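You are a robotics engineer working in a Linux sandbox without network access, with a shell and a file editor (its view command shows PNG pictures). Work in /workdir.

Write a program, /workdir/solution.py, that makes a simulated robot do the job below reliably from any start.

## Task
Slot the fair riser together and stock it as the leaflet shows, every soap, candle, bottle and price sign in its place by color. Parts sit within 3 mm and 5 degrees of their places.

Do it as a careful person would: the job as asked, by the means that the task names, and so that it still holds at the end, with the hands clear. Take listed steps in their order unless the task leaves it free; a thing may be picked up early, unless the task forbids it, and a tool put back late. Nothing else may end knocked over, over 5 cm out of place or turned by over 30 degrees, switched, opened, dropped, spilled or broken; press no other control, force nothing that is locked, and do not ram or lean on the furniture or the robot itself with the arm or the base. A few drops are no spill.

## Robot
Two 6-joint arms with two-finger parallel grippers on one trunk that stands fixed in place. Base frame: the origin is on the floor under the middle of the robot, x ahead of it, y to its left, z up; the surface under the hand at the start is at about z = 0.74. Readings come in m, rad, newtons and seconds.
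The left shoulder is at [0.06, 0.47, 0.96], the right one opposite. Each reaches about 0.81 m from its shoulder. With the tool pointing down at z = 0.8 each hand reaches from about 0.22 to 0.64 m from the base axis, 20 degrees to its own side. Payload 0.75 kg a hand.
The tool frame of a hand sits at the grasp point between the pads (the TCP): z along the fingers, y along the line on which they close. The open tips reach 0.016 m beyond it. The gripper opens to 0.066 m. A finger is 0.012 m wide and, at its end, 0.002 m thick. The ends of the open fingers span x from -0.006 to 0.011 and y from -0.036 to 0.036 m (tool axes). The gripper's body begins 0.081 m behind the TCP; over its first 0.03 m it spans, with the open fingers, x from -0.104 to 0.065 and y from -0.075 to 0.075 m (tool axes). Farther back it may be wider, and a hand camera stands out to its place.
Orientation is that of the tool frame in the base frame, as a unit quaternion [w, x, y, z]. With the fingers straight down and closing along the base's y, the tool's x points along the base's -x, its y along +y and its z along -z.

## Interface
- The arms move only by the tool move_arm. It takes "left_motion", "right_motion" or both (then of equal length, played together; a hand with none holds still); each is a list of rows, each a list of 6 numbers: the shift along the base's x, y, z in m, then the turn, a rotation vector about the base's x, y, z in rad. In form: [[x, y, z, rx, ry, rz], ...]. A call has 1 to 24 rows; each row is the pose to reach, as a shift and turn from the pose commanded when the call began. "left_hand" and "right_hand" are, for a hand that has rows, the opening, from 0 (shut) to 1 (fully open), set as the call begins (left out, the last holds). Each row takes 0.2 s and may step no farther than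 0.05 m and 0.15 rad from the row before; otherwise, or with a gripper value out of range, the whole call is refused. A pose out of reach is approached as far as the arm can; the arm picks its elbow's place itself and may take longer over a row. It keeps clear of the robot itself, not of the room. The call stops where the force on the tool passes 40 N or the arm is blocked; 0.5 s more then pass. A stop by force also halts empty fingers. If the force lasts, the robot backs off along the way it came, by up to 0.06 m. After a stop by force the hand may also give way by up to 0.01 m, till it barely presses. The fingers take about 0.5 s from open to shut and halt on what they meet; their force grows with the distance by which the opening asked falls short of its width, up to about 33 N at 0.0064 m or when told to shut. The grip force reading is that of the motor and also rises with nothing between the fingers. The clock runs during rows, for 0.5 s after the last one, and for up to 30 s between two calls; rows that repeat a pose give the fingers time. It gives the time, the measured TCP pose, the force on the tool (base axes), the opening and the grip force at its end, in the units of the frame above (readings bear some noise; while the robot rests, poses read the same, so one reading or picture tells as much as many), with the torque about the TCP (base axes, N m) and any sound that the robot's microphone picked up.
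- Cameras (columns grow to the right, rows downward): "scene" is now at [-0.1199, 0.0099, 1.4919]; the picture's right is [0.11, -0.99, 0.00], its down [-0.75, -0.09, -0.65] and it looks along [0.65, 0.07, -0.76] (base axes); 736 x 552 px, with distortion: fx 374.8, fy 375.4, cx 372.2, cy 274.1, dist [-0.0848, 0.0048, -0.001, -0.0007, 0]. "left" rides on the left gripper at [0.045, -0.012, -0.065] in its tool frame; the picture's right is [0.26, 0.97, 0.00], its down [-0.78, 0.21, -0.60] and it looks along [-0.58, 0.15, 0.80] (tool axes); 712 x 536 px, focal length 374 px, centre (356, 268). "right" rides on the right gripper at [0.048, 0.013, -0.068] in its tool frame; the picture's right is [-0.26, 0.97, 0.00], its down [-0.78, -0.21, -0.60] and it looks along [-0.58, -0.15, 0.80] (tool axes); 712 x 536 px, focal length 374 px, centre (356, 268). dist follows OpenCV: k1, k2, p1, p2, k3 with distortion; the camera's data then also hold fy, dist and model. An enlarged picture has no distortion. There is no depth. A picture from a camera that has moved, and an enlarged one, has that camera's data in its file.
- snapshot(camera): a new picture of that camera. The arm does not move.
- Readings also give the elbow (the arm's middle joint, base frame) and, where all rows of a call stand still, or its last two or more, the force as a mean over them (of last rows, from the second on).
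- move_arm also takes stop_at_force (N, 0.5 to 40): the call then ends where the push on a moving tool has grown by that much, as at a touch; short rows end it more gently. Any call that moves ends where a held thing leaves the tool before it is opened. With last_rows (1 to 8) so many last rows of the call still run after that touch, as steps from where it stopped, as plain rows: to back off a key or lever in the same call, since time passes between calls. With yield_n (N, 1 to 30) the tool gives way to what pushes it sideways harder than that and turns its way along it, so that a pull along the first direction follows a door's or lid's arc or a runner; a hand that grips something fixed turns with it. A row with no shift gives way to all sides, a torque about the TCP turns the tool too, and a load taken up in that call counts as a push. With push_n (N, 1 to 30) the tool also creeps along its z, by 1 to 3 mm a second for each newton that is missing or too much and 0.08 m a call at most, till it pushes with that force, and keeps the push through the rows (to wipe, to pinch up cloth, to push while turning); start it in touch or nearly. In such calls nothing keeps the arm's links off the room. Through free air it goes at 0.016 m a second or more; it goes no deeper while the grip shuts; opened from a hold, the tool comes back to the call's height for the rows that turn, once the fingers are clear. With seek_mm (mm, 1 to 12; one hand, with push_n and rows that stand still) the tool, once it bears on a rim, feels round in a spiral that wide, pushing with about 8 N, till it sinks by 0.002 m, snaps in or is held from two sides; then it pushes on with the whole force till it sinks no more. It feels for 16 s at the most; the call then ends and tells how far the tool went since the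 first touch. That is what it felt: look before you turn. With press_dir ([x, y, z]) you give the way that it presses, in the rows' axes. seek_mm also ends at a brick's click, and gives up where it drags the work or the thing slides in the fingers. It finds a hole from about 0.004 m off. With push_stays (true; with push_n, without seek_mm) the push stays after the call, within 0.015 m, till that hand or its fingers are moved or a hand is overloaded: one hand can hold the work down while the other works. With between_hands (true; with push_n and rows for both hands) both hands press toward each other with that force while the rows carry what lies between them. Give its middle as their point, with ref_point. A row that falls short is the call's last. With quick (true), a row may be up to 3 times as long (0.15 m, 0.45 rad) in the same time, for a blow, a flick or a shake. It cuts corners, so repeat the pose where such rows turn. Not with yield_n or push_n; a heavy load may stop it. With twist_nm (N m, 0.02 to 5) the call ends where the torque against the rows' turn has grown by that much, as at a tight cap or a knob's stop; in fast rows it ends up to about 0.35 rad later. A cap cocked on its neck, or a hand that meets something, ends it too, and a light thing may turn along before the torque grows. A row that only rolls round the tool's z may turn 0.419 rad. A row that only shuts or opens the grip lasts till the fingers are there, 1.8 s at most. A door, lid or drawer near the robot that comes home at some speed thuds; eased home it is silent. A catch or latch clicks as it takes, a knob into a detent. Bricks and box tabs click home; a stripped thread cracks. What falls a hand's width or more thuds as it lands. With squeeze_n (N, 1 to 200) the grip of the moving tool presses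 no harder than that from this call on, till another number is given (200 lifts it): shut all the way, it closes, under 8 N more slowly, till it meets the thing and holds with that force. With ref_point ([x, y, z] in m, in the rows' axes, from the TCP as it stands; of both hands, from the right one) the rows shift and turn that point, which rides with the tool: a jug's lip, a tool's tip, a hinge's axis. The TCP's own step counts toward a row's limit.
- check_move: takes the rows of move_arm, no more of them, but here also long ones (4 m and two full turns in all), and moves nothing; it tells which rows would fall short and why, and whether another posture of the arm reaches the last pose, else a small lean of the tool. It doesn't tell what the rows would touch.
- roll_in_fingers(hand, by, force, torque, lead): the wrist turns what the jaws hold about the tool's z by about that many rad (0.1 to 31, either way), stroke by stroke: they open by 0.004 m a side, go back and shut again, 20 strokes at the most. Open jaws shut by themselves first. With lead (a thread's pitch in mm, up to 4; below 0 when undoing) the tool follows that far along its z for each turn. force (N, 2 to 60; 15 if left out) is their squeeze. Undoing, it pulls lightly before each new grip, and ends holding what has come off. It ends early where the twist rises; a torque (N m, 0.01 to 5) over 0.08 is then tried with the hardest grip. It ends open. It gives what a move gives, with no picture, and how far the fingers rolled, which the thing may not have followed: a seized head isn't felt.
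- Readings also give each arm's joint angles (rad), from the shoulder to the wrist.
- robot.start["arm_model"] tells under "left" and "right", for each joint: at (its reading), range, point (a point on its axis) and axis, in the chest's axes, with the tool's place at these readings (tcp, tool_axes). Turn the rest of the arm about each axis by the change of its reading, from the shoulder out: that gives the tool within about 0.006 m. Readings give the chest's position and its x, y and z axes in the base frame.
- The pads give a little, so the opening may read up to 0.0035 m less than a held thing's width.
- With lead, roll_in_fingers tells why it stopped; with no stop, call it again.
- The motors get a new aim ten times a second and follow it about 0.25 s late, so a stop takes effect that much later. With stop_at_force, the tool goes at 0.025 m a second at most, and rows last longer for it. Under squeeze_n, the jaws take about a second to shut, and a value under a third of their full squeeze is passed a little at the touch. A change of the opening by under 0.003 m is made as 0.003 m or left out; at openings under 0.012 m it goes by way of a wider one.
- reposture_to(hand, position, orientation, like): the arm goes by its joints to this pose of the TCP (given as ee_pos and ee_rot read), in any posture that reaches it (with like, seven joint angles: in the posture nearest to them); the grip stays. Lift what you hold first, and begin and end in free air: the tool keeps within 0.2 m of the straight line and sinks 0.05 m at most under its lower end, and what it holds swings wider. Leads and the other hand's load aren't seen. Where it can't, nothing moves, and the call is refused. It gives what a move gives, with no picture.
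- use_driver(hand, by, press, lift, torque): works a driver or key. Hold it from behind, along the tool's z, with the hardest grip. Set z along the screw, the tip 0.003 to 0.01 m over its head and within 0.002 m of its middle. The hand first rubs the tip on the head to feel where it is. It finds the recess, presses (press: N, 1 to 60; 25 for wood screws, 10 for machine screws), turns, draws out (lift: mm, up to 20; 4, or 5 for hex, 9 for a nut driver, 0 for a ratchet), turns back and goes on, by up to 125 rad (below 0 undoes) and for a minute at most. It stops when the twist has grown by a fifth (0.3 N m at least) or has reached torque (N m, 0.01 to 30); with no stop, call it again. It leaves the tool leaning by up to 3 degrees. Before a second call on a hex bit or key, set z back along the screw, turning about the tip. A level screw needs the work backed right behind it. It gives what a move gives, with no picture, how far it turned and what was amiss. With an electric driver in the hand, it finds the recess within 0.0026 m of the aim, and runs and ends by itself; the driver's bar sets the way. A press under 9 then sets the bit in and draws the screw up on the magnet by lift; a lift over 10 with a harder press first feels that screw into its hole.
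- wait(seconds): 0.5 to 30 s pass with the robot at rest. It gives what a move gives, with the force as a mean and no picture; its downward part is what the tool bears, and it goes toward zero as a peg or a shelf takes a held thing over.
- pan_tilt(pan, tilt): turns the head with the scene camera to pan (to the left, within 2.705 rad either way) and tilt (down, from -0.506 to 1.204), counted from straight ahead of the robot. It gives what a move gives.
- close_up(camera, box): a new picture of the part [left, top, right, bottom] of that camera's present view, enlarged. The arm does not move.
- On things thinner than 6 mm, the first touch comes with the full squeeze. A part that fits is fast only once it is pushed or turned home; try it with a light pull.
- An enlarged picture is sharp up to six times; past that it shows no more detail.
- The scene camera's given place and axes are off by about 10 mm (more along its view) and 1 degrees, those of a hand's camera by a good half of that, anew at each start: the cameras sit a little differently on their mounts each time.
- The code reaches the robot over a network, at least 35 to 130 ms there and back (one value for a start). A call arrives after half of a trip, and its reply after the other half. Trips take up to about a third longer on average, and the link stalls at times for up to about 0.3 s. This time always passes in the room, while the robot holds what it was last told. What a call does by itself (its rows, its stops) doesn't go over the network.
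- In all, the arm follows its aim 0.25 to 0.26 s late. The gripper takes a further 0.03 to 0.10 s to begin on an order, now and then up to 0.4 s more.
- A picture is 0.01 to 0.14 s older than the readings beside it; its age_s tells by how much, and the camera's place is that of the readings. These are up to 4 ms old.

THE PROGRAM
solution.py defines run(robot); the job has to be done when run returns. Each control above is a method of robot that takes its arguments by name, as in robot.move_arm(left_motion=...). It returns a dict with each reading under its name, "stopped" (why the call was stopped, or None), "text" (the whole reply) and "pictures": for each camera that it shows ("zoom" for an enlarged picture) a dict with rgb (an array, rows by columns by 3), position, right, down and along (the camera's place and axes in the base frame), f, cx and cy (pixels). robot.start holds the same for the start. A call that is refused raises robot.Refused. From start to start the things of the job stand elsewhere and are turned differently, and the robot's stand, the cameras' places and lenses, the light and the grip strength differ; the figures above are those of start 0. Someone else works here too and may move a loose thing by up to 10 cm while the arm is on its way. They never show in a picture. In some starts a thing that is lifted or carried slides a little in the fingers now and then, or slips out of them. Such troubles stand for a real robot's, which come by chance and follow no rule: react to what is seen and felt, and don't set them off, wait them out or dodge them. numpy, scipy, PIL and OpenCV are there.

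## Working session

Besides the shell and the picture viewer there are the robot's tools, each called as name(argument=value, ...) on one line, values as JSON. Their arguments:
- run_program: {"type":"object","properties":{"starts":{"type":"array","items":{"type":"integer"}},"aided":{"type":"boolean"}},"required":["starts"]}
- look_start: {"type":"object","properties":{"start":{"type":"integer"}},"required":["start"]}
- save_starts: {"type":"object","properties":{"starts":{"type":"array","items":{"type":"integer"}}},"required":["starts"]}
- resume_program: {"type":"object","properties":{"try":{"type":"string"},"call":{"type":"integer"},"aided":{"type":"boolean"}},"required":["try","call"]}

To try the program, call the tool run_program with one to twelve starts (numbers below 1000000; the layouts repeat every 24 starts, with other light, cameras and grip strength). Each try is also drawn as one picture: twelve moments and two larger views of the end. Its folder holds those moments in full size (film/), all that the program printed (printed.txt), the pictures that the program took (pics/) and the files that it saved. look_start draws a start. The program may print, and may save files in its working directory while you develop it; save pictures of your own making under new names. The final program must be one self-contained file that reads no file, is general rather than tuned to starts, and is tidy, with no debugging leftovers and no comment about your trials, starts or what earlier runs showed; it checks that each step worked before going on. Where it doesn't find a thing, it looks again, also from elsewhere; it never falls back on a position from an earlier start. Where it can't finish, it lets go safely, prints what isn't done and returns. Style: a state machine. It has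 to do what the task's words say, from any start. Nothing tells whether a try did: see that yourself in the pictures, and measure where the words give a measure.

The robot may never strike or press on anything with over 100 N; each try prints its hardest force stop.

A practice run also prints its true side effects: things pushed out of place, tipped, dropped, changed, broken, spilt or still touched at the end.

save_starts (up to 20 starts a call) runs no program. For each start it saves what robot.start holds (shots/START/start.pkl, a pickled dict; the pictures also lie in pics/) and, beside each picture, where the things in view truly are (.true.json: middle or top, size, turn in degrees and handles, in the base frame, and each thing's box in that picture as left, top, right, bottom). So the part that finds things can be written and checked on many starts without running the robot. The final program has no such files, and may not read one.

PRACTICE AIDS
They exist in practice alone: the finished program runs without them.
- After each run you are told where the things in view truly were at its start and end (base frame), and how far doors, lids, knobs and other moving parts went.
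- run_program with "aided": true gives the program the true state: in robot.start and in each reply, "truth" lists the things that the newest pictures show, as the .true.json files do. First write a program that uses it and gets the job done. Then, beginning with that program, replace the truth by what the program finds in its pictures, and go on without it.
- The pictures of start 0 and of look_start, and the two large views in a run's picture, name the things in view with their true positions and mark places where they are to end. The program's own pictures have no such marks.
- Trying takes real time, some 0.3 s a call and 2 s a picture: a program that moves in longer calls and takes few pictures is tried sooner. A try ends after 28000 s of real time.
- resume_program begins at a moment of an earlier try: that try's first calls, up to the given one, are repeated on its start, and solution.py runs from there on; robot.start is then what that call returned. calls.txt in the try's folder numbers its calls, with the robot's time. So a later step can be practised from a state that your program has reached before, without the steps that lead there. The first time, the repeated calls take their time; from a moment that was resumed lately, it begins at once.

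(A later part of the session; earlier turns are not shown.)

```bash
cd /workdir; ls; ls dev runs; wc -l dev/*.py; cat dev/geo.py dev/kin.py dev/expl_base.py
```

```text
dev
pics
runs
shots
solution.py
start0
v
dev:
__pycache__
e2.py
e3.py
e4.py
e5.py
e6.py
expl_base.py
g1.py
g2.py
g3.py
g4.py
geo.py
k1.py
k2.py
k3.py
kin.py
mont.py
vis0.py
xl.py

runs:
002_start1
004_start0
005_start0
006_start0
007_start0
008_start0
008_start15
008_start3
009_start0
009_start4
   21 dev/e2.py
   29 dev/e3.py
   27 dev/e4.py
   30 dev/e5.py
   15 dev/e6.py
   32 dev/expl_base.py
   23 dev/g1.py
   40 dev/g2.py
   37 dev/g3.py
   46 dev/g4.py
   28 dev/geo.py
   18 dev/k1.py
   45 dev/k2.py
    9 dev/k3.py
   34 dev/kin.py
   13 dev/mont.py
  175 dev/vis0.py
   94 dev/xl.py
  716 total
import numpy as np, cv2, json
from scipy.spatial.transform import Rotation as Rot
def rotm(v): return cv2.Rodrigues(np.asarray(v,float).reshape(3,1))[0]
def rotv(R): return Rot.from_matrix(R).as_rotvec()
def pose(p=(0,0,0),R=None):
    T=np.eye(4); T[:3,3]=p
    if R is not None: T[:3,:3]=R
    return T
def inv(T):
    return pose(-T[:3,:3].T@T[:3,3],T[:3,:3].T)
def unit(v):
    v=np.asarray(v,float); return v/np.linalg.norm(v)
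def quat2R(q): return Rot.from_quat([q[1],q[2],q[3],q[0]]).as_matrix()
def R2quat(R):
    q=Rot.from_matrix(R).as_quat(); return [float(q[3]),float(q[0]),float(q[1]),float(q[2])]
def ortho(M):
    u,s,vt=np.linalg.svd(M); return u@vt
def campose(p): return pose(p['position'],ortho(np.array([p['right'],p['down'],p['along']]).T))
def reading(r,s): return pose(r[s+'_ee_pos'],quat2R(r[s+'_ee_rot']))
def back(p,uv,z=None,plane=None,T=None):
    T=campose(p) if T is None else T
    uv=np.atleast_2d(np.asarray(uv,float))
    K=np.array([[p['f'],0,p['cx']],[0,p.get('fy',p['f']),p['cy']],[0,0,1]])
    n=cv2.undistortPoints(uv.reshape(-1,1,2),K,np.asarray(p.get('dist',np.zeros(5)),float)).reshape(-1,2)
    d=np.c_[n,np.ones(len(n))]@T[:3,:3].T
    ax,val=(2,z) if plane is None else plane
    t=(val-T[ax,3])/d[:,ax]
    return T[:3,3]+d*t[:,None]
SIGN={'left':-1.0,'right':1.0}
UP_ARM=np.hypot(0.3,0.06); ARM_OFF=np.arctan2(0.06,0.3); FORE=0.3; HAND=0.1997
QLO=np.array([-3.054,-1.815,0.035,-3.054,-1.8326,-3.054]); QHI=np.array([3.054,1.2217,3.107,3.054,2.199,3.054])
def Rx(a): c,s=np.cos(a),np.sin(a); return np.array([[1,0,0],[0,c,-s],[0,s,c]])
def Ry(a): c,s=np.cos(a),np.sin(a); return np.array([[c,0,s],[0,1,0],[-s,0,c]])
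def Rz(a): c,s=np.cos(a),np.sin(a); return np.array([[c,-s,0],[s,c,0],[0,0,1]])
def shoulder(side): return np.array([0.06,-0.47*SIGN[side],0.96])
def fk(side,q,full=False):
    s=SIGN[side]; R1=Rz(s*q[0]); S=shoulder(side)
    E=S+R1@Ry(q[1]+ARM_OFF)@[0,0,UP_ARM]
    R3=R1@Ry(q[1]+q[2]-np.pi/2); W=E+R3@[FORE,0,0]
    R4=R3@Rx(s*q[3]); R5=R4@Ry(q[4]); R=R5@Rx(s*q[5])@Ry(np.pi/2)
    T=pose(W+R[:,2]*HAND,R)
    if full: return T,[S,S,E,W,W,W],[np.array([0,0,s]),R1[:,1],R1[:,1],s*R3[:,0],R4[:,1],s*R5[:,0]]
    return T
def ik(side,T,flip=False):
    s=SIGN[side]; d=T[:3,3]-HAND*T[:3,2]-shoulder(side); r=np.hypot(d[0],d[1]); L=np.linalg.norm(d)
    if L>UP_ARM+FORE-1e-4: return None
    az=np.arctan2(d[1],d[0])
    bend=np.arccos(np.clip((L*L-UP_ARM**2-FORE**2)/(2*UP_ARM*FORE),-1,1))
    q2=np.arctan2(r,d[2])-np.arctan2(FORE*np.sin(bend),UP_ARM+FORE*np.cos(bend))-ARM_OFF
    q3=bend+ARM_OFF
    M=(Rz(az)@Ry(q2+q3-np.pi/2)).T@T[:3,:3]@Ry(-np.pi/2)
    k=-1 if flip else 1
    q5=k*np.arccos(np.clip(M[0,0],-1,1)); q4=np.arctan2(k*M[1,0],-k*M[2,0]); q6=np.arctan2(k*M[0,1],k*M[0,2])
    return np.array([s*az,q2,q3,s*q4,q5,s*q6])
def joints(r,side): return np.delete(np.array(r[side+'_joint angles']),2)
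HE={'left':pose([0.0475,-0.0125,-0.0678],ortho(np.array([[0.256,-0.776,-0.577],[0.967,0.205,0.153],[0,-0.597,0.802]]))),
    'right':pose([0.0475,0.0125,-0.0678],ortho(np.array([[-0.256,-0.776,-0.577],[0.967,-0.205,-0.153],[0,-0.597,0.802]])))}
def tool(p,z,x):
    z=unit(z); x=np.asarray(x,float); x=unit(x-z*(x@z)); return pose(p,np.array([x,np.cross(z,x),z]).T)
def lookpose(side,C,P,down):
    a=unit(np.array(P,float)-C); d=np.asarray(down,float); d=unit(d-a*(d@a))
    return pose(C,np.array([np.cross(d,a),d,a]).T)@inv(HE[side])
import pickle
from PIL import Image
np.set_printoptions(precision=4,suppress=True,linewidth=200)
class X:
    def __init__(s,robot):
        s.robot=robot; s.r=robot.start; s.log=[]; s.pics={}
    def call(s,name,**k):
        r=getattr(s.robot,name)(**k)
        if 'left_ee_pos' in r: s.r=r
        s.log.append((name,k,{a:b for a,b in r.items() if a!='pictures'}))
        return r
    def T(s,side): return reading(s.r,side)
    def go(s,side,T,step=0.04,rstep=0.12,**k):
        A=s.T(side); d=T[:3,3]-A[:3,3]; w=rotv(T[:3,:3]@A[:3,:3].T)
        n=int(max(1,np.ceil(np.linalg.norm(d)/step),np.ceil(np.linalg.norm(w)/rstep)))
        while n>0:
            m=min(n,24)
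            rows=[[float(x) for x in np.r_[d,w]*(i/n)] for i in range(1,m+1)]
            r=s.call('move_arm',**{side+'_motion':rows},**k)
            d=d*(1-m/n); w=w*(1-m/n); n-=m
            if r['stopped']: print('stopped',r['stopped']); break
        return r
    def rep(s,side,T):
        q=ik(side,T)
        return s.call('reposture_to',hand=side,position=[float(x) for x in T[:3,3]],orientation=R2quat(T[:3,:3]),like=[float(x) for x in np.insert(q,2,0)])
    def pic(s,name,cam,box=None):
        r=s.call('snapshot',camera=cam) if box is None else s.call('close_up',camera=cam,box=[float(b) for b in box])
        p=dict(r['pictures'][cam if box is None else 'zoom']); p['cam']=cam
        p['r']={a:b for a,b in s.r.items() if a not in('pictures','text')}
        s.pics[name]=p; Image.fromarray(p['rgb']).save(name+'.png'); return p
    def save(s):
        pickle.dump((s.log,s.pics),open('log.pkl','wb'))
```

```bash
cd /workdir; cat dev/vis0.py; cat dev/g2.py
```

```text
from xl import *
MM=0.001
def apply(T,P): return np.asarray(P)@T[:3,:3].T+T[:3,3]
def twist(d,pivot):
    R=rotm(d[3:]); return pose(pivot+d[:3]-R@pivot,R)
class Shape:
    STEP=1.2*MM
    def __init__(s):
        s.points=np.zeros((0,3)); s.tangents=np.zeros((0,3)); s.boxes=[]; s.rounds=[]; s.eid=np.zeros(0,int); s.names=[]
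    def add(s,P,Tn,name):
        s.points=np.vstack([s.points,P]); s.tangents=np.vstack([s.tangents,Tn]); s.eid=np.r_[s.eid,np.full(len(P),len(s.names))]; s.names.append(name)
    def line(s,a,b):
        a,b=np.array(a,float)*MM,np.array(b,float)*MM; L=np.linalg.norm(b-a)
        n=max(1,int((L-1.5*MM)/s.STEP)); t=0.5+(np.arange(n)-(n-1)/2)*s.STEP/L
        s.add(a+np.outer(t,b-a),np.tile((b-a)/L,(n,1)),(a/MM,b/MM))
    def loop(s,P):
        for a,b in zip(P,list(P[1:])+[P[0]]): s.line(a,b)
    def rect(s,x,y,w,h,z): s.loop([(x-w/2,y-h/2,z),(x+w/2,y-h/2,z),(x+w/2,y+h/2,z),(x-w/2,y+h/2,z)])
    def ring(s,x,y,z,r):
        a=np.linspace(0,2*np.pi,int(2*np.pi*r*MM/s.STEP),endpoint=False); c,sn=np.cos(a),np.sin(a)
        s.add(np.c_[x+r*c,y+r*sn,z+0*a]*MM,np.c_[-sn,c,0*a],('ring',x,y,z,r))
    def box(s,lo,hi): s.boxes.append(np.array([lo,hi],float)*MM)
    def block(s,w,h,z0,z1,x=0,y=0):
        s.box((x-w/2,y-h/2,z0),(x+w/2,y+h/2,z1)); s.rect(x,y,w,h,z0); s.rect(x,y,w,h,z1)
        for i in(-1,1):
            for j in(-1,1): s.line((x+i*w/2,y+j*h/2,z0),(x+i*w/2,y+j*h/2,z1))
class Thing:
    def __init__(s,name,shape,T): s.name=name; s.shape=shape; s.pose=T
class View:
    def __init__(s,p,T=None):
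        s.rgb=p['rgb']; s.f=p['f']; s.c=np.array([p['cx'],p['cy']])-0.5; s.pose=campose(p) if T is None else T
        s.img=cv2.GaussianBlur(s.rgb.astype(np.float32),(0,0),0.7); s.size=np.array(s.rgb.shape[1::-1]); s.mask=None
    def project(s,P):
        C=apply(inv(s.pose),P); return C[...,:2]/np.maximum(C[...,2:],1e-4)*s.f+s.c,C[...,2]
    def rays(s,uv):
        uv=np.atleast_2d(uv); return np.c_[(uv-s.c)/s.f,np.ones(len(uv))]@s.pose[:3,:3].T
    def hit(s,uv,val,ax=2,T=np.eye(4)):
        Ti=inv(T); d=s.rays(uv)@Ti[:3,:3].T; o=apply(Ti,s.pose[:3,3]); return o+d*((val-o[ax])/d[:,ax])[:,None]
def hidden(eye,P,things):
    out=np.zeros(len(P),bool)
    for t in things:
        if not t.shape.boxes: continue
        Ti=inv(t.pose); o=apply(Ti,eye); d=apply(Ti,P)-o; L=np.linalg.norm(d,axis=1); iv=1/np.where(abs(d)<1e-9,1e-9,d)
        for lo,hi in t.shape.boxes:
            a=(lo+0.15*MM-o)*iv; b=(hi-0.15*MM-o)*iv
            t0=np.minimum(a,b).max(1); t1=np.maximum(a,b).min(1)
            out|=(t0<t1)&(t1>0)&(t0<1-0.3*MM/L)
    return out
def samples(v,t,things,gap=5):
    P=apply(t.pose,t.shape.points); uv,z=v.project(P)
    ok=(z>0.02)&(uv>4).all(1)&(uv<v.size-5).all(1)
    i=np.nonzero(ok)[0]
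    if v.mask is not None: i=i[~v.mask[uv[i,1].astype(int),uv[i,0].astype(int)]]
    st=np.linalg.norm(v.project(P[i]+t.shape.tangents[i]@t.pose[:3,:3].T*Shape.STEP)[0]-uv[i],axis=1)
    cs=np.floor(np.cumsum(np.minimum(st,gap))/gap); i=i[np.diff(cs,prepend=-1)>0]
    return i[~hidden(v.pose[:3,3],P[i],things)]
def geometry(v,t,i):
    P=apply(t.pose,t.shape.points[i]); uv,z=v.project(P)
    tn=v.project(P+t.shape.tangents[i]@t.pose[:3,:3].T*1e-4)[0]-uv; tn/=np.linalg.norm(tn,axis=1)[:,None]+1e-12
    n=np.c_[-tn[:,1],tn[:,0]]
    g=np.c_[n*v.f,-(n*(uv-v.c)).sum(1)]/z[:,None]@v.pose[:3,:3].T
    return P,uv,tn,n,g
def peaks(v,uv,tn,n,R,K=5):
    s=np.arange(-R-2,R+3,dtype=np.float32); prof=0
    for a in(-2,0,2):
        m=(uv[:,None]+s[None,:,None]*n[:,None]+a*tn[:,None]).astype(np.float32)
        prof=prof+cv2.remap(v.img,m,None,cv2.INTER_LINEAR,borderMode=cv2.BORDER_REPLICATE)/3
    G=np.linalg.norm(prof[:,2:]-prof[:,:-2],axis=2)/2
    a,b,c=G[:,:-2],G[:,1:-1],G[:,2:]
    off=s[2:-2]+np.clip(0.5*(a-c)/np.minimum(a-2*b+c,-1e-6),-.5,.5)
    w=np.where((b>=a)&(b>c),b*b/(b*b+36),0)
    k=np.argsort(-w,axis=1)[:,:K]
    return np.take_along_axis(off,k,1),np.take_along_axis(w,k,1)
class Unknown:
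    def __init__(s,members,pivot,sigma):
        s.members=members; s.pivot=np.array(pivot,float); s.sigma=np.array(sigma,float); s.d=np.zeros(6)
    def move(s,d):
        M=twist(d,s.pivot); s.pivot=s.pivot+d[:3]; s.d=s.d+d
        for m in s.members: m.pose=M@m.pose
def measure(views,things,scene,unk,R,gap=5):
    J,O,W,tag=[],[],[],[]
    for v in views:
        for t in things:
            i=samples(v,t,scene,gap)
            if len(i)==0: continue
            P,uv,tn,n,g=geometry(v,t,i); o,w=peaks(v,uv,tn,n,R)
            J.append(np.hstack([((t in u.members)-(v in u.members))*np.c_[g,np.cross(P-u.pivot,g)]*u.sigma for u in unk]))
            O.append(o); W.append(w); tag.append((v,t,i))
    return np.vstack(J),np.vstack(O),np.vstack(W),tag
def search(J,O,W,x0,R,rng,n=1500):
    k=rng.permutation(len(J))[:400]; J,O,W=J[k],O[k],W[k]
    s=np.arange(-R,R+1); mean=np.zeros(J.shape[1]); cov=np.eye(len(mean)); row=np.arange(len(J))
    for sg in np.geomspace(max(R/5,1.5),1.2,6):
        L=(W[:,:,None]*np.exp(-0.5*((s-O[:,:,None])/sg)**2)).max(1); L-=L.mean(1,keepdims=True); L[:,[0,-1]]=0
        X=mean+rng.standard_normal((n,len(mean)))@np.linalg.cholesky(cov+1e-9*np.eye(len(mean))).T; X[0]=mean
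        sc=L[row,np.clip(np.rint(X@J.T).astype(int)+R,0,2*R)].mean(1)-0.002*((X+x0)**2).sum(1)
        top=X[np.argsort(-sc)[:n//40]]; mean=top[:8].mean(0); cov=1.5*np.cov(top.T)
    return mean
def fit(views,things,scene,unk,reach=(30,10)):
    rng=np.random.default_rng(0)
    sig=np.concatenate([u.sigma for u in unk]); X0=lambda:np.concatenate([u.d for u in unk])/sig
    def step(x):
        for k,u in enumerate(unk): u.move((x*sig)[6*k:6*k+6])
    for R in reach:
        J,O,W,_=measure(views,things,scene,unk,R,8); step(search(J,O,W,X0(),R,rng))
    for R,sgs in((8,(3,2.5,2,1.5)),(5,(1.5,1.2,1,1)),(4,(1,.8,.8,.8))):
        J,O,W,tag=measure(views,things,scene,unk,R); x=np.zeros(len(sig)); x0=X0()
        for sg in sgs:
            E=O-(J@x)[:,None]; p=W*np.exp(-0.5*(E/sg)**2); k=p.argmax(1); r=np.arange(len(k)); w=p[r,k]; e=E[r,k]
            H=(J.T*w)@J/4+np.eye(len(x)); x=x+np.linalg.solve(H,(J.T*w)@e/4-(x+x0))
        step(x)
    return dict(score=w.mean(),n=len(w),rms=np.sqrt((w*e*e).sum()/w.sum()),tag=tag,w=w,e=e,cov=np.linalg.inv(H)*np.outer(sig,sig))
def overlay(v,things,scene=None,k=1):
    im=cv2.resize(v.rgb,None,fx=k,fy=k,interpolation=cv2.INTER_CUBIC)
    for t in things:
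        i=samples(v,t,scene or things,3)
        for u in (v.project(apply(t.pose,t.shape.points[i]))[0]+0.5)*k-0.5: cv2.circle(im,(int(round(u[0])),int(round(u[1]))),0 if k==1 else 1,(255,0,255),-1)
    return im
def darkmask(v):
    m=(v.rgb.max(2)<110)&(np.ptp(v.rgb.astype(int),axis=2)<35)
    m=cv2.morphologyEx(m.astype(np.uint8),cv2.MORPH_OPEN,np.ones((15,15)))
    return cv2.dilate(m,np.ones((11,11)))>0
def rectify(v,T,xr,yr,z,ppm=4):
    xs=np.arange(xr[0],xr[1],1/ppm)+0.5/ppm; ys=np.arange(yr[1],yr[0],-1/ppm)-0.5/ppm
    P=np.stack(np.broadcast_arrays(xs[None],ys[:,None],z),-1)*MM
    return cv2.remap(v.rgb,v.project(apply(T,P))[0].astype(np.float32),None,cv2.INTER_CUBIC)
def load(run): return pickle.load(open(f'/workdir/runs/{run}/log.pkl','rb'))
def edge_report(views,t,scene,plane_axis=2,R=8,only=None,minn=6):
    """median in-plane place of each model edge, as measured"""
    res={}
    for v in views:
        i=samples(v,t,scene,3)
        if not len(i): continue
        P,uv,tn,n,g=geometry(v,t,i); o,w=peaks(v,uv,tn,n,R)
        k=(w*np.exp(-0.5*(o/(R/2))**2)).argmax(1); r=np.arange(len(k)); o=o[r,k]; w=w[r,k]
        ax=np.zeros(3); ax[plane_axis]=1
        d=np.cross(t.shape.tangents[i],ax); s=((d@t.pose[:3,:3].T)*g).sum(1)
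        for j in np.nonzero((w>0.4)&(abs(s)>0.3*np.linalg.norm(g,axis=1)))[0]:
            res.setdefault(t.shape.eid[i[j]],[]).append((t.shape.points[i[j]]+d[j]*o[j]/s[j])/MM)
    for e,P in sorted(res.items()):
        P=np.array(P); nm=t.shape.names[e]
        if len(P)<minn: continue
        if isinstance(nm[0],str):
            for _ in range(4):
                c=np.linalg.lstsq(np.c_[2*P[:,:2],np.ones(len(P))],(P[:,:2]**2).sum(1),rcond=None)[0]; rr=np.sqrt(c[2]+c[0]**2+c[1]**2)
                er=abs(np.linalg.norm(P[:,:2]-c[:2],axis=1)-rr); P=P[er<=np.percentile(er,85)]
            print('  ',nm,'-> c %.2f %.2f r %.2f'%(c[0],c[1],rr),len(P))
        else:
            a,b=nm
            if only and not only(a,b): continue
            d=abs(np.cross(unit(b-a),ax)); k=d.argmax()
            print('  ',a,b,'xyz'[k],'%.2f -> %.2f (%.2f) n=%d'%((a[k]+b[k])/2,np.median(P[:,k]),np.subtract(*np.percentile(P[:,k],[75,25])),len(P)))
FV=dict(A=(7.97,0.47,16),B=(-1.92,0.26,15.65),C=(8.04,2.27,16),D=(14.4,15.29,-15),E=(-16.14,4.14,-25),F=(13.9,3.82,-15))
def fingers(w):
    S=Shape()
    for sg in(-1,1):
        for k in('CD','BE','AB','AF'): S.line(*[(FV[c][0],sg*(FV[c][1]+w/2),FV[c][2]) for c in k])
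    return S
def handeye(p,h,w=66):
    v=View(p,HE[h].copy()); u=Unknown([v],v.pose[:3,3],[.006]*3+[.012]*3); r=fit([v],[Thing('f',fingers(w),np.eye(4))],[],[u],(90,40,15)); return v.pose
def shelf(kind):
    s=Shape(); s.block(310,58,0,12)
    for x in(-136,136): s.rect(x,0,9.2,25.2,12)
    s.rect(96,0,44,6.2,12)
    for x in(-95,-32,31):
        if kind=='soap': s.rect(x,0,48.2,22.2,12)
        else: s.ring(x,0,12,{'bottle':19.3,'candle':23.35}[kind])
    return s
base=Shape(); base.block(255,310,0,14)
for y in(-136,136): base.rect(-3,y,141.2,9.2,14)
def truth(st):
    th={}
    for t in json.load(open(f'/workdir/shots/{st%24}/pics/000_scene.true.json'))['things']: th.setdefault(t['name'],[]).append(t)
    return th
def tpose(t,dyaw=0): return pose([t['centre'][0],t['centre'][1],t['foot_top_z'][0]],Rz(np.radians(t['yaw']+dyaw)))
from vis0 import *
def plate(outline,th,boxes):
    s=Shape()
    for y in(-th/2,th/2): s.loop([(x,y,z) for x,z in outline])
    for x,z in outline: s.line((x,-th/2,z),(x,th/2,z))
    for x0,x1,z0,z1 in boxes: s.box((x0,-th/2,z0),(x1,th/2,z1))
    return s
def profile(th,top,bottom):
    "top, bottom: lists x0,z,x1,z,...,xn"
    tp=[(top[i+k*2],top[i+1]) for i in range(0,len(top)-1,2) for k in(0,1)]
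    bt=[(bottom[i+k*2],bottom[i+1]) for i in range(0,len(bottom)-1,2) for k in(0,1)]
    xs=sorted(set(top[::2]+bottom[::2])); lv=lambda L,x:L[1::2][np.searchsorted(L[::2],x)-1]
    bx=[(a-.2*(a>xs[0]),b+.2*(b<xs[-1]),lv(bottom,(a+b)/2),lv(top,(a+b)/2)) for a,b in zip(xs,xs[1:])]
    return plate(tp+bt[::-1],th,bx)
side=profile(8,[-125,37,-113,22,-106,37,-93.5,43,-72.5,55,-48.5,43,-28.5,80,-8,92,16,80,34.5,117,54.5,129,78.5,117,99,225,108.5,204,115.5,225,125],[-125,11,-72,0,68,11,125])
rail=profile(6,[-155,26,155],[-155,0,-140.6,11,-131.4,0,131.4,11,140.6,0,155])
head=profile(6,[-155,56,155],[-155,0,-140.6,18,-131.4,0,131.4,18,140.6,0,155])
base=Shape(); base.block(255,310,0,14)
for y in(-136,136): base.rect(-3,y,141.2,9.2,14)
th=[Thing('s1',side,pose([.468,-.201,.749])),Thing('s2',side,pose([.468,-.164,.749])),Thing('rail',rail,pose([.465,-.094,.749])),Thing('head',head,pose([.465,-.128,.749])),Thing('base',base,pose([.5,.096,.749]))]
occ=Shape()
for x,y in[(.455,-.258),(.505,-.262),(.631,-.28)]: occ.box((x*1000-20,y*1000-20,749),(x*1000+20,y*1000+20,812))
sc=th+[Thing('o',occ,np.eye(4))]
_,pics=load('007_start0')
V=[];U=[]
for n in ['s0','s1','s2','s3','r0','r1']:
    v=View(pics[n]); v.mask=darkmask(v) if n[0]=='s' else None
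    u=Unknown([v],v.pose[:3,3],[.012]*3+[.04]*3)
    r=fit([v],th,sc,[u],(50,25,10)); V.append(v); U.append(u); print(n,r['score'],u.d[:3]*1000,np.degrees(u.d[3:]))
    z=View(pics[n[0]+'z'+n[1]],v.pose.copy()); z.mask=darkmask(z) if n[0]=='s' else None; V.append(z); u.members.append(z)
Z=[View(pics['z%d'%i]) for i in range(4)]
u=Unknown(Z,[.5,0,.76],[.015]*3+[.02]*3); r=fit(Z[3:],th,sc,[u],(50,25,10)); r=fit(Z,th,sc,[u],(10,)); print(r['score'],u.d[:3]*1000,np.degrees(u.d[3:]))
V+=Z;U.append(u)
U+=[Unknown([t],t.pose[:3,3],[.001,.001,1e-6,.01,1e-6,.005]) for t in th[1:]]
for _ in range(2): r=fit(V,th,sc,U,()); print(r['score'],r['rms'])
print([t.pose[:3,3] for t in th])
edge_report(V[:8],th[0],sc,1,only=lambda a,b:a[1]<0 and b[1]<0)
for t in th[2:4]: print(t.name); edge_report(V[:12],t,sc,1,only=lambda a,b:a[1]==b[1],minn=4)
ims=[cv2.resize(overlay(v,th,sc),(712,534)) for v in [V[1],V[3],V[5],V[7],V[9],Z[1]]]
Image.fromarray(np.vstack([np.hstack(ims[:3]),np.hstack(ims[3:])])).save('../v/a.png')
```

View /workdir/start0/pics/000_scene.png

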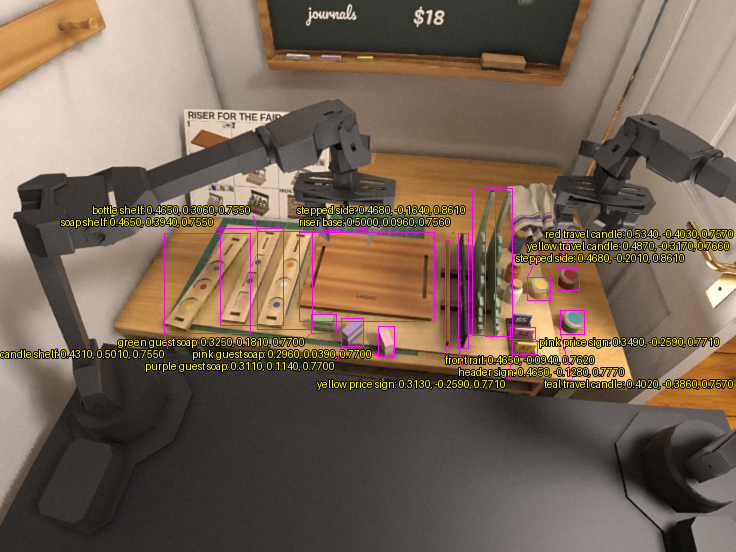

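```bash
cd /workdir; ls v; for r in runs/*; do echo $r; ls $r | tr '\n' ' ' | cut -c1-900; echo; done; cat dev/mont.py; cat dev/e5.py dev/e6.py; cat dev/k2.py
```

```text
a.png
all0.png
all1.png
b.png
runs/002_start1
pics 

runs/004_start0
base.png calls.txt film film.png leaf.png leafa.png leafb.png leafc.png leafd.png pics printed.txt rack.png shelves.png solution.py 

runs/005_start0
calls.txt film film.png leaf.png leaf0.png leaf1.png leaf2.png leaf3.png leaf4.png leaf5.png leaf6.png leaf7.png log.pkl pics printed.txt rail.png sc.png shelf.png side.png side1.png solution.py 

runs/006_start0
calls.txt f0.png f100.png f25.png f50.png f75.png film film.png fz.png h0.png h1.png h2.png log.pkl pics printed.txt room_l.png room_r.png solution.py t0.png t1.png t2.png t3.png tz0.png tz1.png tz2.png tz3.png 

runs/007_start0
calls.txt film film.png log.pkl pics printed.txt r0.png r1.png rz0.png rz1.png s0.png s1.png s2.png s3.png sc.png solution.py sz0.png sz1.png sz2.png sz3.png z0.png z1.png z2.png z3.png 

runs/008_start0
c0.png c1.png c10.png c11.png c12.png c13.png c14.png c15.png c16.png c17.png c18.png c19.png c2.png c20.png c21.png c22.png c23.png c24.png c25.png c26.png c27.png c28.png c29.png c3.png c30.png c31.png c32.png c33.png c34.png c35.png c4.png c5.png c6.png c7.png c8.png c9.png calls.txt film film.png log.pkl open.png pics printed.txt s0.png s1.png s10.png s11.png s12.png s13.png s14.png s15.png s16.png s17.png s18.png s19.png s2.png s20.png s21.png s22.png s23.png s24.png s25.png s26.png s27.png s28.png s29.png s3.png s30.png s31.png s32.png s33.png s34.png s35.png s36.png s37.png s38.png s39.png s4.png s5.png s6.png s7.png s8.png s9.png solution.py 

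runs/008_start15
c0.png c1.png c10.png c11.png c12.png c13.png c14.png c15.png c16.png c17.png c18.png c19.png c2.png c20.png c21.png c22.png c23.png c24.png c25.png c26.png c27.png c28.png c29.png c3.png c30.png c31.png c32.png c33.png c34.png c35.png c4.png c5.png c6.png c7.png c8.png c9.png calls.txt film film.png log.pkl open.png pics printed.txt s0.png s1.png s10.png s11.png s12.png s13.png s14.png s15.png s16.png s17.png s18.png s19.png s2.png s20.png s21.png s22.png s23.png s24.png s25.png s26.png s27.png s28.png s29.png s3.png s30.png s31.png s32.png s33.png s34.png s35.png s36.png s37.png s38.png s39.png s4.png s5.png s6.png s7.png s8.png s9.png solution.py 

runs/008_start3
c0.png c1.png c10.png c11.png c12.png c13.png c14.png c15.png c16.png c17.png c18.png c19.png c2.png c20.png c21.png c22.png c23.png c24.png c25.png c26.png c27.png c28.png c29.png c3.png c30.png c31.png c32.png c33.png c34.png c35.png c4.png c5.png c6.png c7.png c8.png c9.png calls.txt film film.png log.pkl open.png pics printed.txt s0.png s1.png s10.png s11.png s12.png s13.png s14.png s15.png s16.png s17.png s18.png s19.png s2.png s20.png s21.png s22.png s23.png s24.png s25.png s26.png s27.png s28.png s29.png s3.png s30.png s31.png s32.png s33.png s34.png s35.png s36.png s37.png s38.png s39.png s4.png s5.png s6.png s7.png s8.png s9.png solution.py 

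runs/009_start0
calls.txt film film.png log.pkl open.png pics printed.txt solution.py tri.pkl 

runs/009_start4
calls.txt film film.png log.pkl open.png pics printed.txt solution.py tri.pkl 

import sys
from PIL import Image
# mont.py out cols scale files...   (suffix @ = rotate 180)
out,cols,sc=sys.argv[1],int(sys.argv[2]),float(sys.argv[3])
ims=[]
for f in sys.argv[4:]:
    im=Image.open(f.rstrip('@')).convert('RGB')
    if f.endswith('@'): im=im.rotate(180)
    ims.append(im.resize((int(im.width*sc),int(im.height*sc)),Image.LANCZOS))
w=max(i.width for i in ims); h=max(i.height for i in ims)
W=Image.new('RGB',(w*cols,h*((len(ims)+cols-1)//cols)))
for i,im in enumerate(ims): W.paste(im,((i%cols)*w,(i//cols)*h))
W.save('/workdir/v/'+out+'.png')
import sys,time; sys.path.insert(0,'/workdir/dev')
from xl import *
def run(robot):
    x=X(robot); t0=time.time()
    b=[t for t in robot.start['truth'] if t['name']=='riser base'][0]['centre']
    print(robot.start['truth'][0])
    rng=np.random.default_rng(1)
    try:
        x.pic('open','left')
        k=0
        while k<36:
            P=np.array([b[0]+rng.uniform(-.1,.06),b[1]+rng.uniform(0.1,.33),.76])
            az=rng.uniform(-1.9,1.2); el=rng.uniform(0.8,1.5); d=rng.uniform(.17,.27)
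            a=np.array([np.cos(az)*np.cos(el),np.sin(az)*np.cos(el),-np.sin(el)])
            T=lookpose('left',P-a*d,P,[np.cos(az),np.sin(az),0]); q=ik('left',T)
            if q is None or q[2]<0.6 or q[4]<0.35 or q[4]>2 or abs(q[3])>1.3 or abs(q[5])>2.6 or T[2,3]<0.84 or T[2,2]>-.7 or (T[:3,3]-.2*T[:3,2])[0]>b[0]+.06: continue
            x.go('left',T)
            if k%2: x.go('left',T)
            x.pic('c%d'%k,'left'); k+=1
        print('real',time.time()-t0)
        T=tool([b[0]-0.03,b[1]+0.17,0.86],[0.1,-0.15,-1],[0,1,0]); x.go('left',T); x.go('left',T); x.go('left',T)
        x.pic('s0','left'); k=1
        for ax in range(3):
            for st in [1,1,1,1,-1,-1,-1,-1,-1,-1,1,1]:
                r=[0.]*6; r[ax]=st*0.001
                x.call('move_arm',left_motion=[r]); x.pic('s%d'%k,'left'); k+=1
        for i in range(3):
            x.call('wait',seconds=5); x.pic('s%d'%k,'left'); k+=1
        print('real',time.time()-t0)
    finally: x.save()
import sys,time; sys.path.insert(0,'/workdir/dev')
from vis0 import *
def rows(C,Ts): return [[float(a) for a in np.r_[T[:3,3]-C[:3,3],rotv(T[:3,:3]@C[:3,:3].T)]] for T in Ts]
def run(robot):
    x=X(robot); x.pic('open','left'); out=[]
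    try:
        for k,T in enumerate([tool([0.47,0.27,0.87],[0.1,-0.15,-1],[0,1,0]),tool([0.56,0.12,0.90],[0.45,-0.3,-1],[-1,0.5,0]),tool([0.33,0.35,0.87],[0,0,-1],[-1,0,0])]):
            x.rep('left',T); q0=ik('left',T); C=fk('left',q0)
            seq=np.r_[np.arange(0,40,5),np.arange(40,-40,-5),np.arange(-40,40,5)]*1e-3
            for a in seq:
                q=q0+a*np.array([.5,1,-1,1,1,1]); N=fk('left',q)
                x.call('move_arm',left_motion=rows(C,[N])); C=N
                out.append((k,q,joints(x.r,'left'),ik('left',x.T('left'))))
        pickle.dump(out,open('tri.pkl','wb'))
    finally: x.save()
from vis0 import *
out=pickle.load(open('/tmp/k1.pkl','rb'))
def jac(side,q):
    T,P,A=fk(side,q,True); return np.array([np.r_[np.cross(a,T[:3,3]-p),a] for p,a in zip(P,A)]).T
def grav(side,q):
    T,P,A=fk(side,q,True); S,E,W=P[0],P[2],P[3]
    ms=[(1,0.8,(S+E)/2+0.15*(E-S)),(2,0.75,E+0.55*(W-E)),(5,0.7,W+0.085*T[:3,2]-0.01*T[:3,0])]
    return np.array([sum(m*9.81*np.cross(c-P[j],[0,0,-1])@A[j] for last,m,c in ms if j<=last) for j in range(6)])
for st,D in out.items():
    D=[d for d in D if d['n'][0]=='c' and d['score']>0.55]
    print('start',st,len(D))
    E=[];G=[]
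    for d in D:
        q=ik('left',d['R']); e=np.r_[d['T'][:3,3]-d['R'][:3,3],rotv(d['T'][:3,:3]@d['R'][:3,:3].T)]
        d['J']=jac('left',q); d['e']=e; d['g']=grav('left',q); E.append(np.linalg.solve(d['J'],e)); G.append(d['g'])
    E=np.array(E);G=np.array(G)
    print(' joint err mean',E.mean(0)*1000,'sd',E.std(0)*1000)
    print(' cart err mean',np.mean([d['e'] for d in D],0)*1000,'sd',np.std([d['e'] for d in D],0)*1000)
    W=np.array([1,1,1,.15,.15,.15])
    def cols(d,kind):
        R=d['R'][:3,:3]; p=d['R'][:3,3]; c=[]
        c.append(np.vstack([np.eye(3),np.zeros((3,3))]))
        c.append(np.r_[np.cross([0,0,1],p),0,0,1][:,None])
        if 'j' in kind: c.append(d['J'])
        if 't' in kind: c.append(np.block([[R,np.zeros((3,3))],[np.zeros((3,3)),R]]))
        if 'g' in kind: c.append((d['J']*d['g'])[:,1:])
        if 'b' in kind: c.append((d['J']*np.tanh(d['g']/0.03))[:,3:])
        if 's' in kind: c.append(d['J']*d['q'])
        return np.hstack(c)*W[:,None]
    for kind in ['j','jt','jtg','jtgb','jtgbs']:
        A=np.vstack([cols(d,kind) for d in D]); y=np.concatenate([d['e']*W for d in D])
        x=np.linalg.solve(A.T@A+np.eye(A.shape[1])*(.0003/.02)**2,A.T@y); r=(y-A@x).reshape(-1,6)/W
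        print(' ',kind,'res',(r.std(0)*1000).round(2), '' if kind not in('jt','jtgb') else (x*1000).round(1))
# friction
for st in (0,3):
    log,pics=load(f'008_start{st}'); S=pickle.load(open(f'../shots/{st}/start.pkl','rb')); C=reading(S,'left'); rows=[]
    for name,k,r in log:
        if name!='move_arm': continue
        d=np.array(k['left_motion'][-1]); C=pose(C[:3,3]+d[:3],rotm(d[3:])@C[:3,:3]); R=reading(r,'left'); q=ik('left',R)
        e=ik('left',C)-q; tau=jac('left',q).T@np.r_[r['left_contact_force'],r['left_ft_torque']]
        rows.append(np.r_[e,tau,grav('left',q)])
    rows=np.array(rows)
    for j in range(6):
        A=np.c_[rows[:,j],np.ones(len(rows))]; x=np.linalg.lstsq(A,rows[:,6+j],rcond=None)[0]
        print(st,'joint',j,'kp %.1f off %.1f mrad res %.3f'%(x[0],-x[1]/x[0]*1000,(A@x-rows[:,6+j]).std()),'err pct',np.percentile(rows[:,j]*1000,[2,10,25,50,75,90,98]).round(1))
```

```bash
cd /workdir; python dev/mont.py a 2 1.0 runs/004_start0/leaf.png runs/004_start0/rack.png runs/004_start0/shelves.png runs/004_start0/base.png; python dev/mont.py b 2 1.0 runs/007_start0/s0.png runs/007_start0/s2.png runs/007_start0/r0.png runs/006_start0/f25.png
```

```text
(no output)
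```

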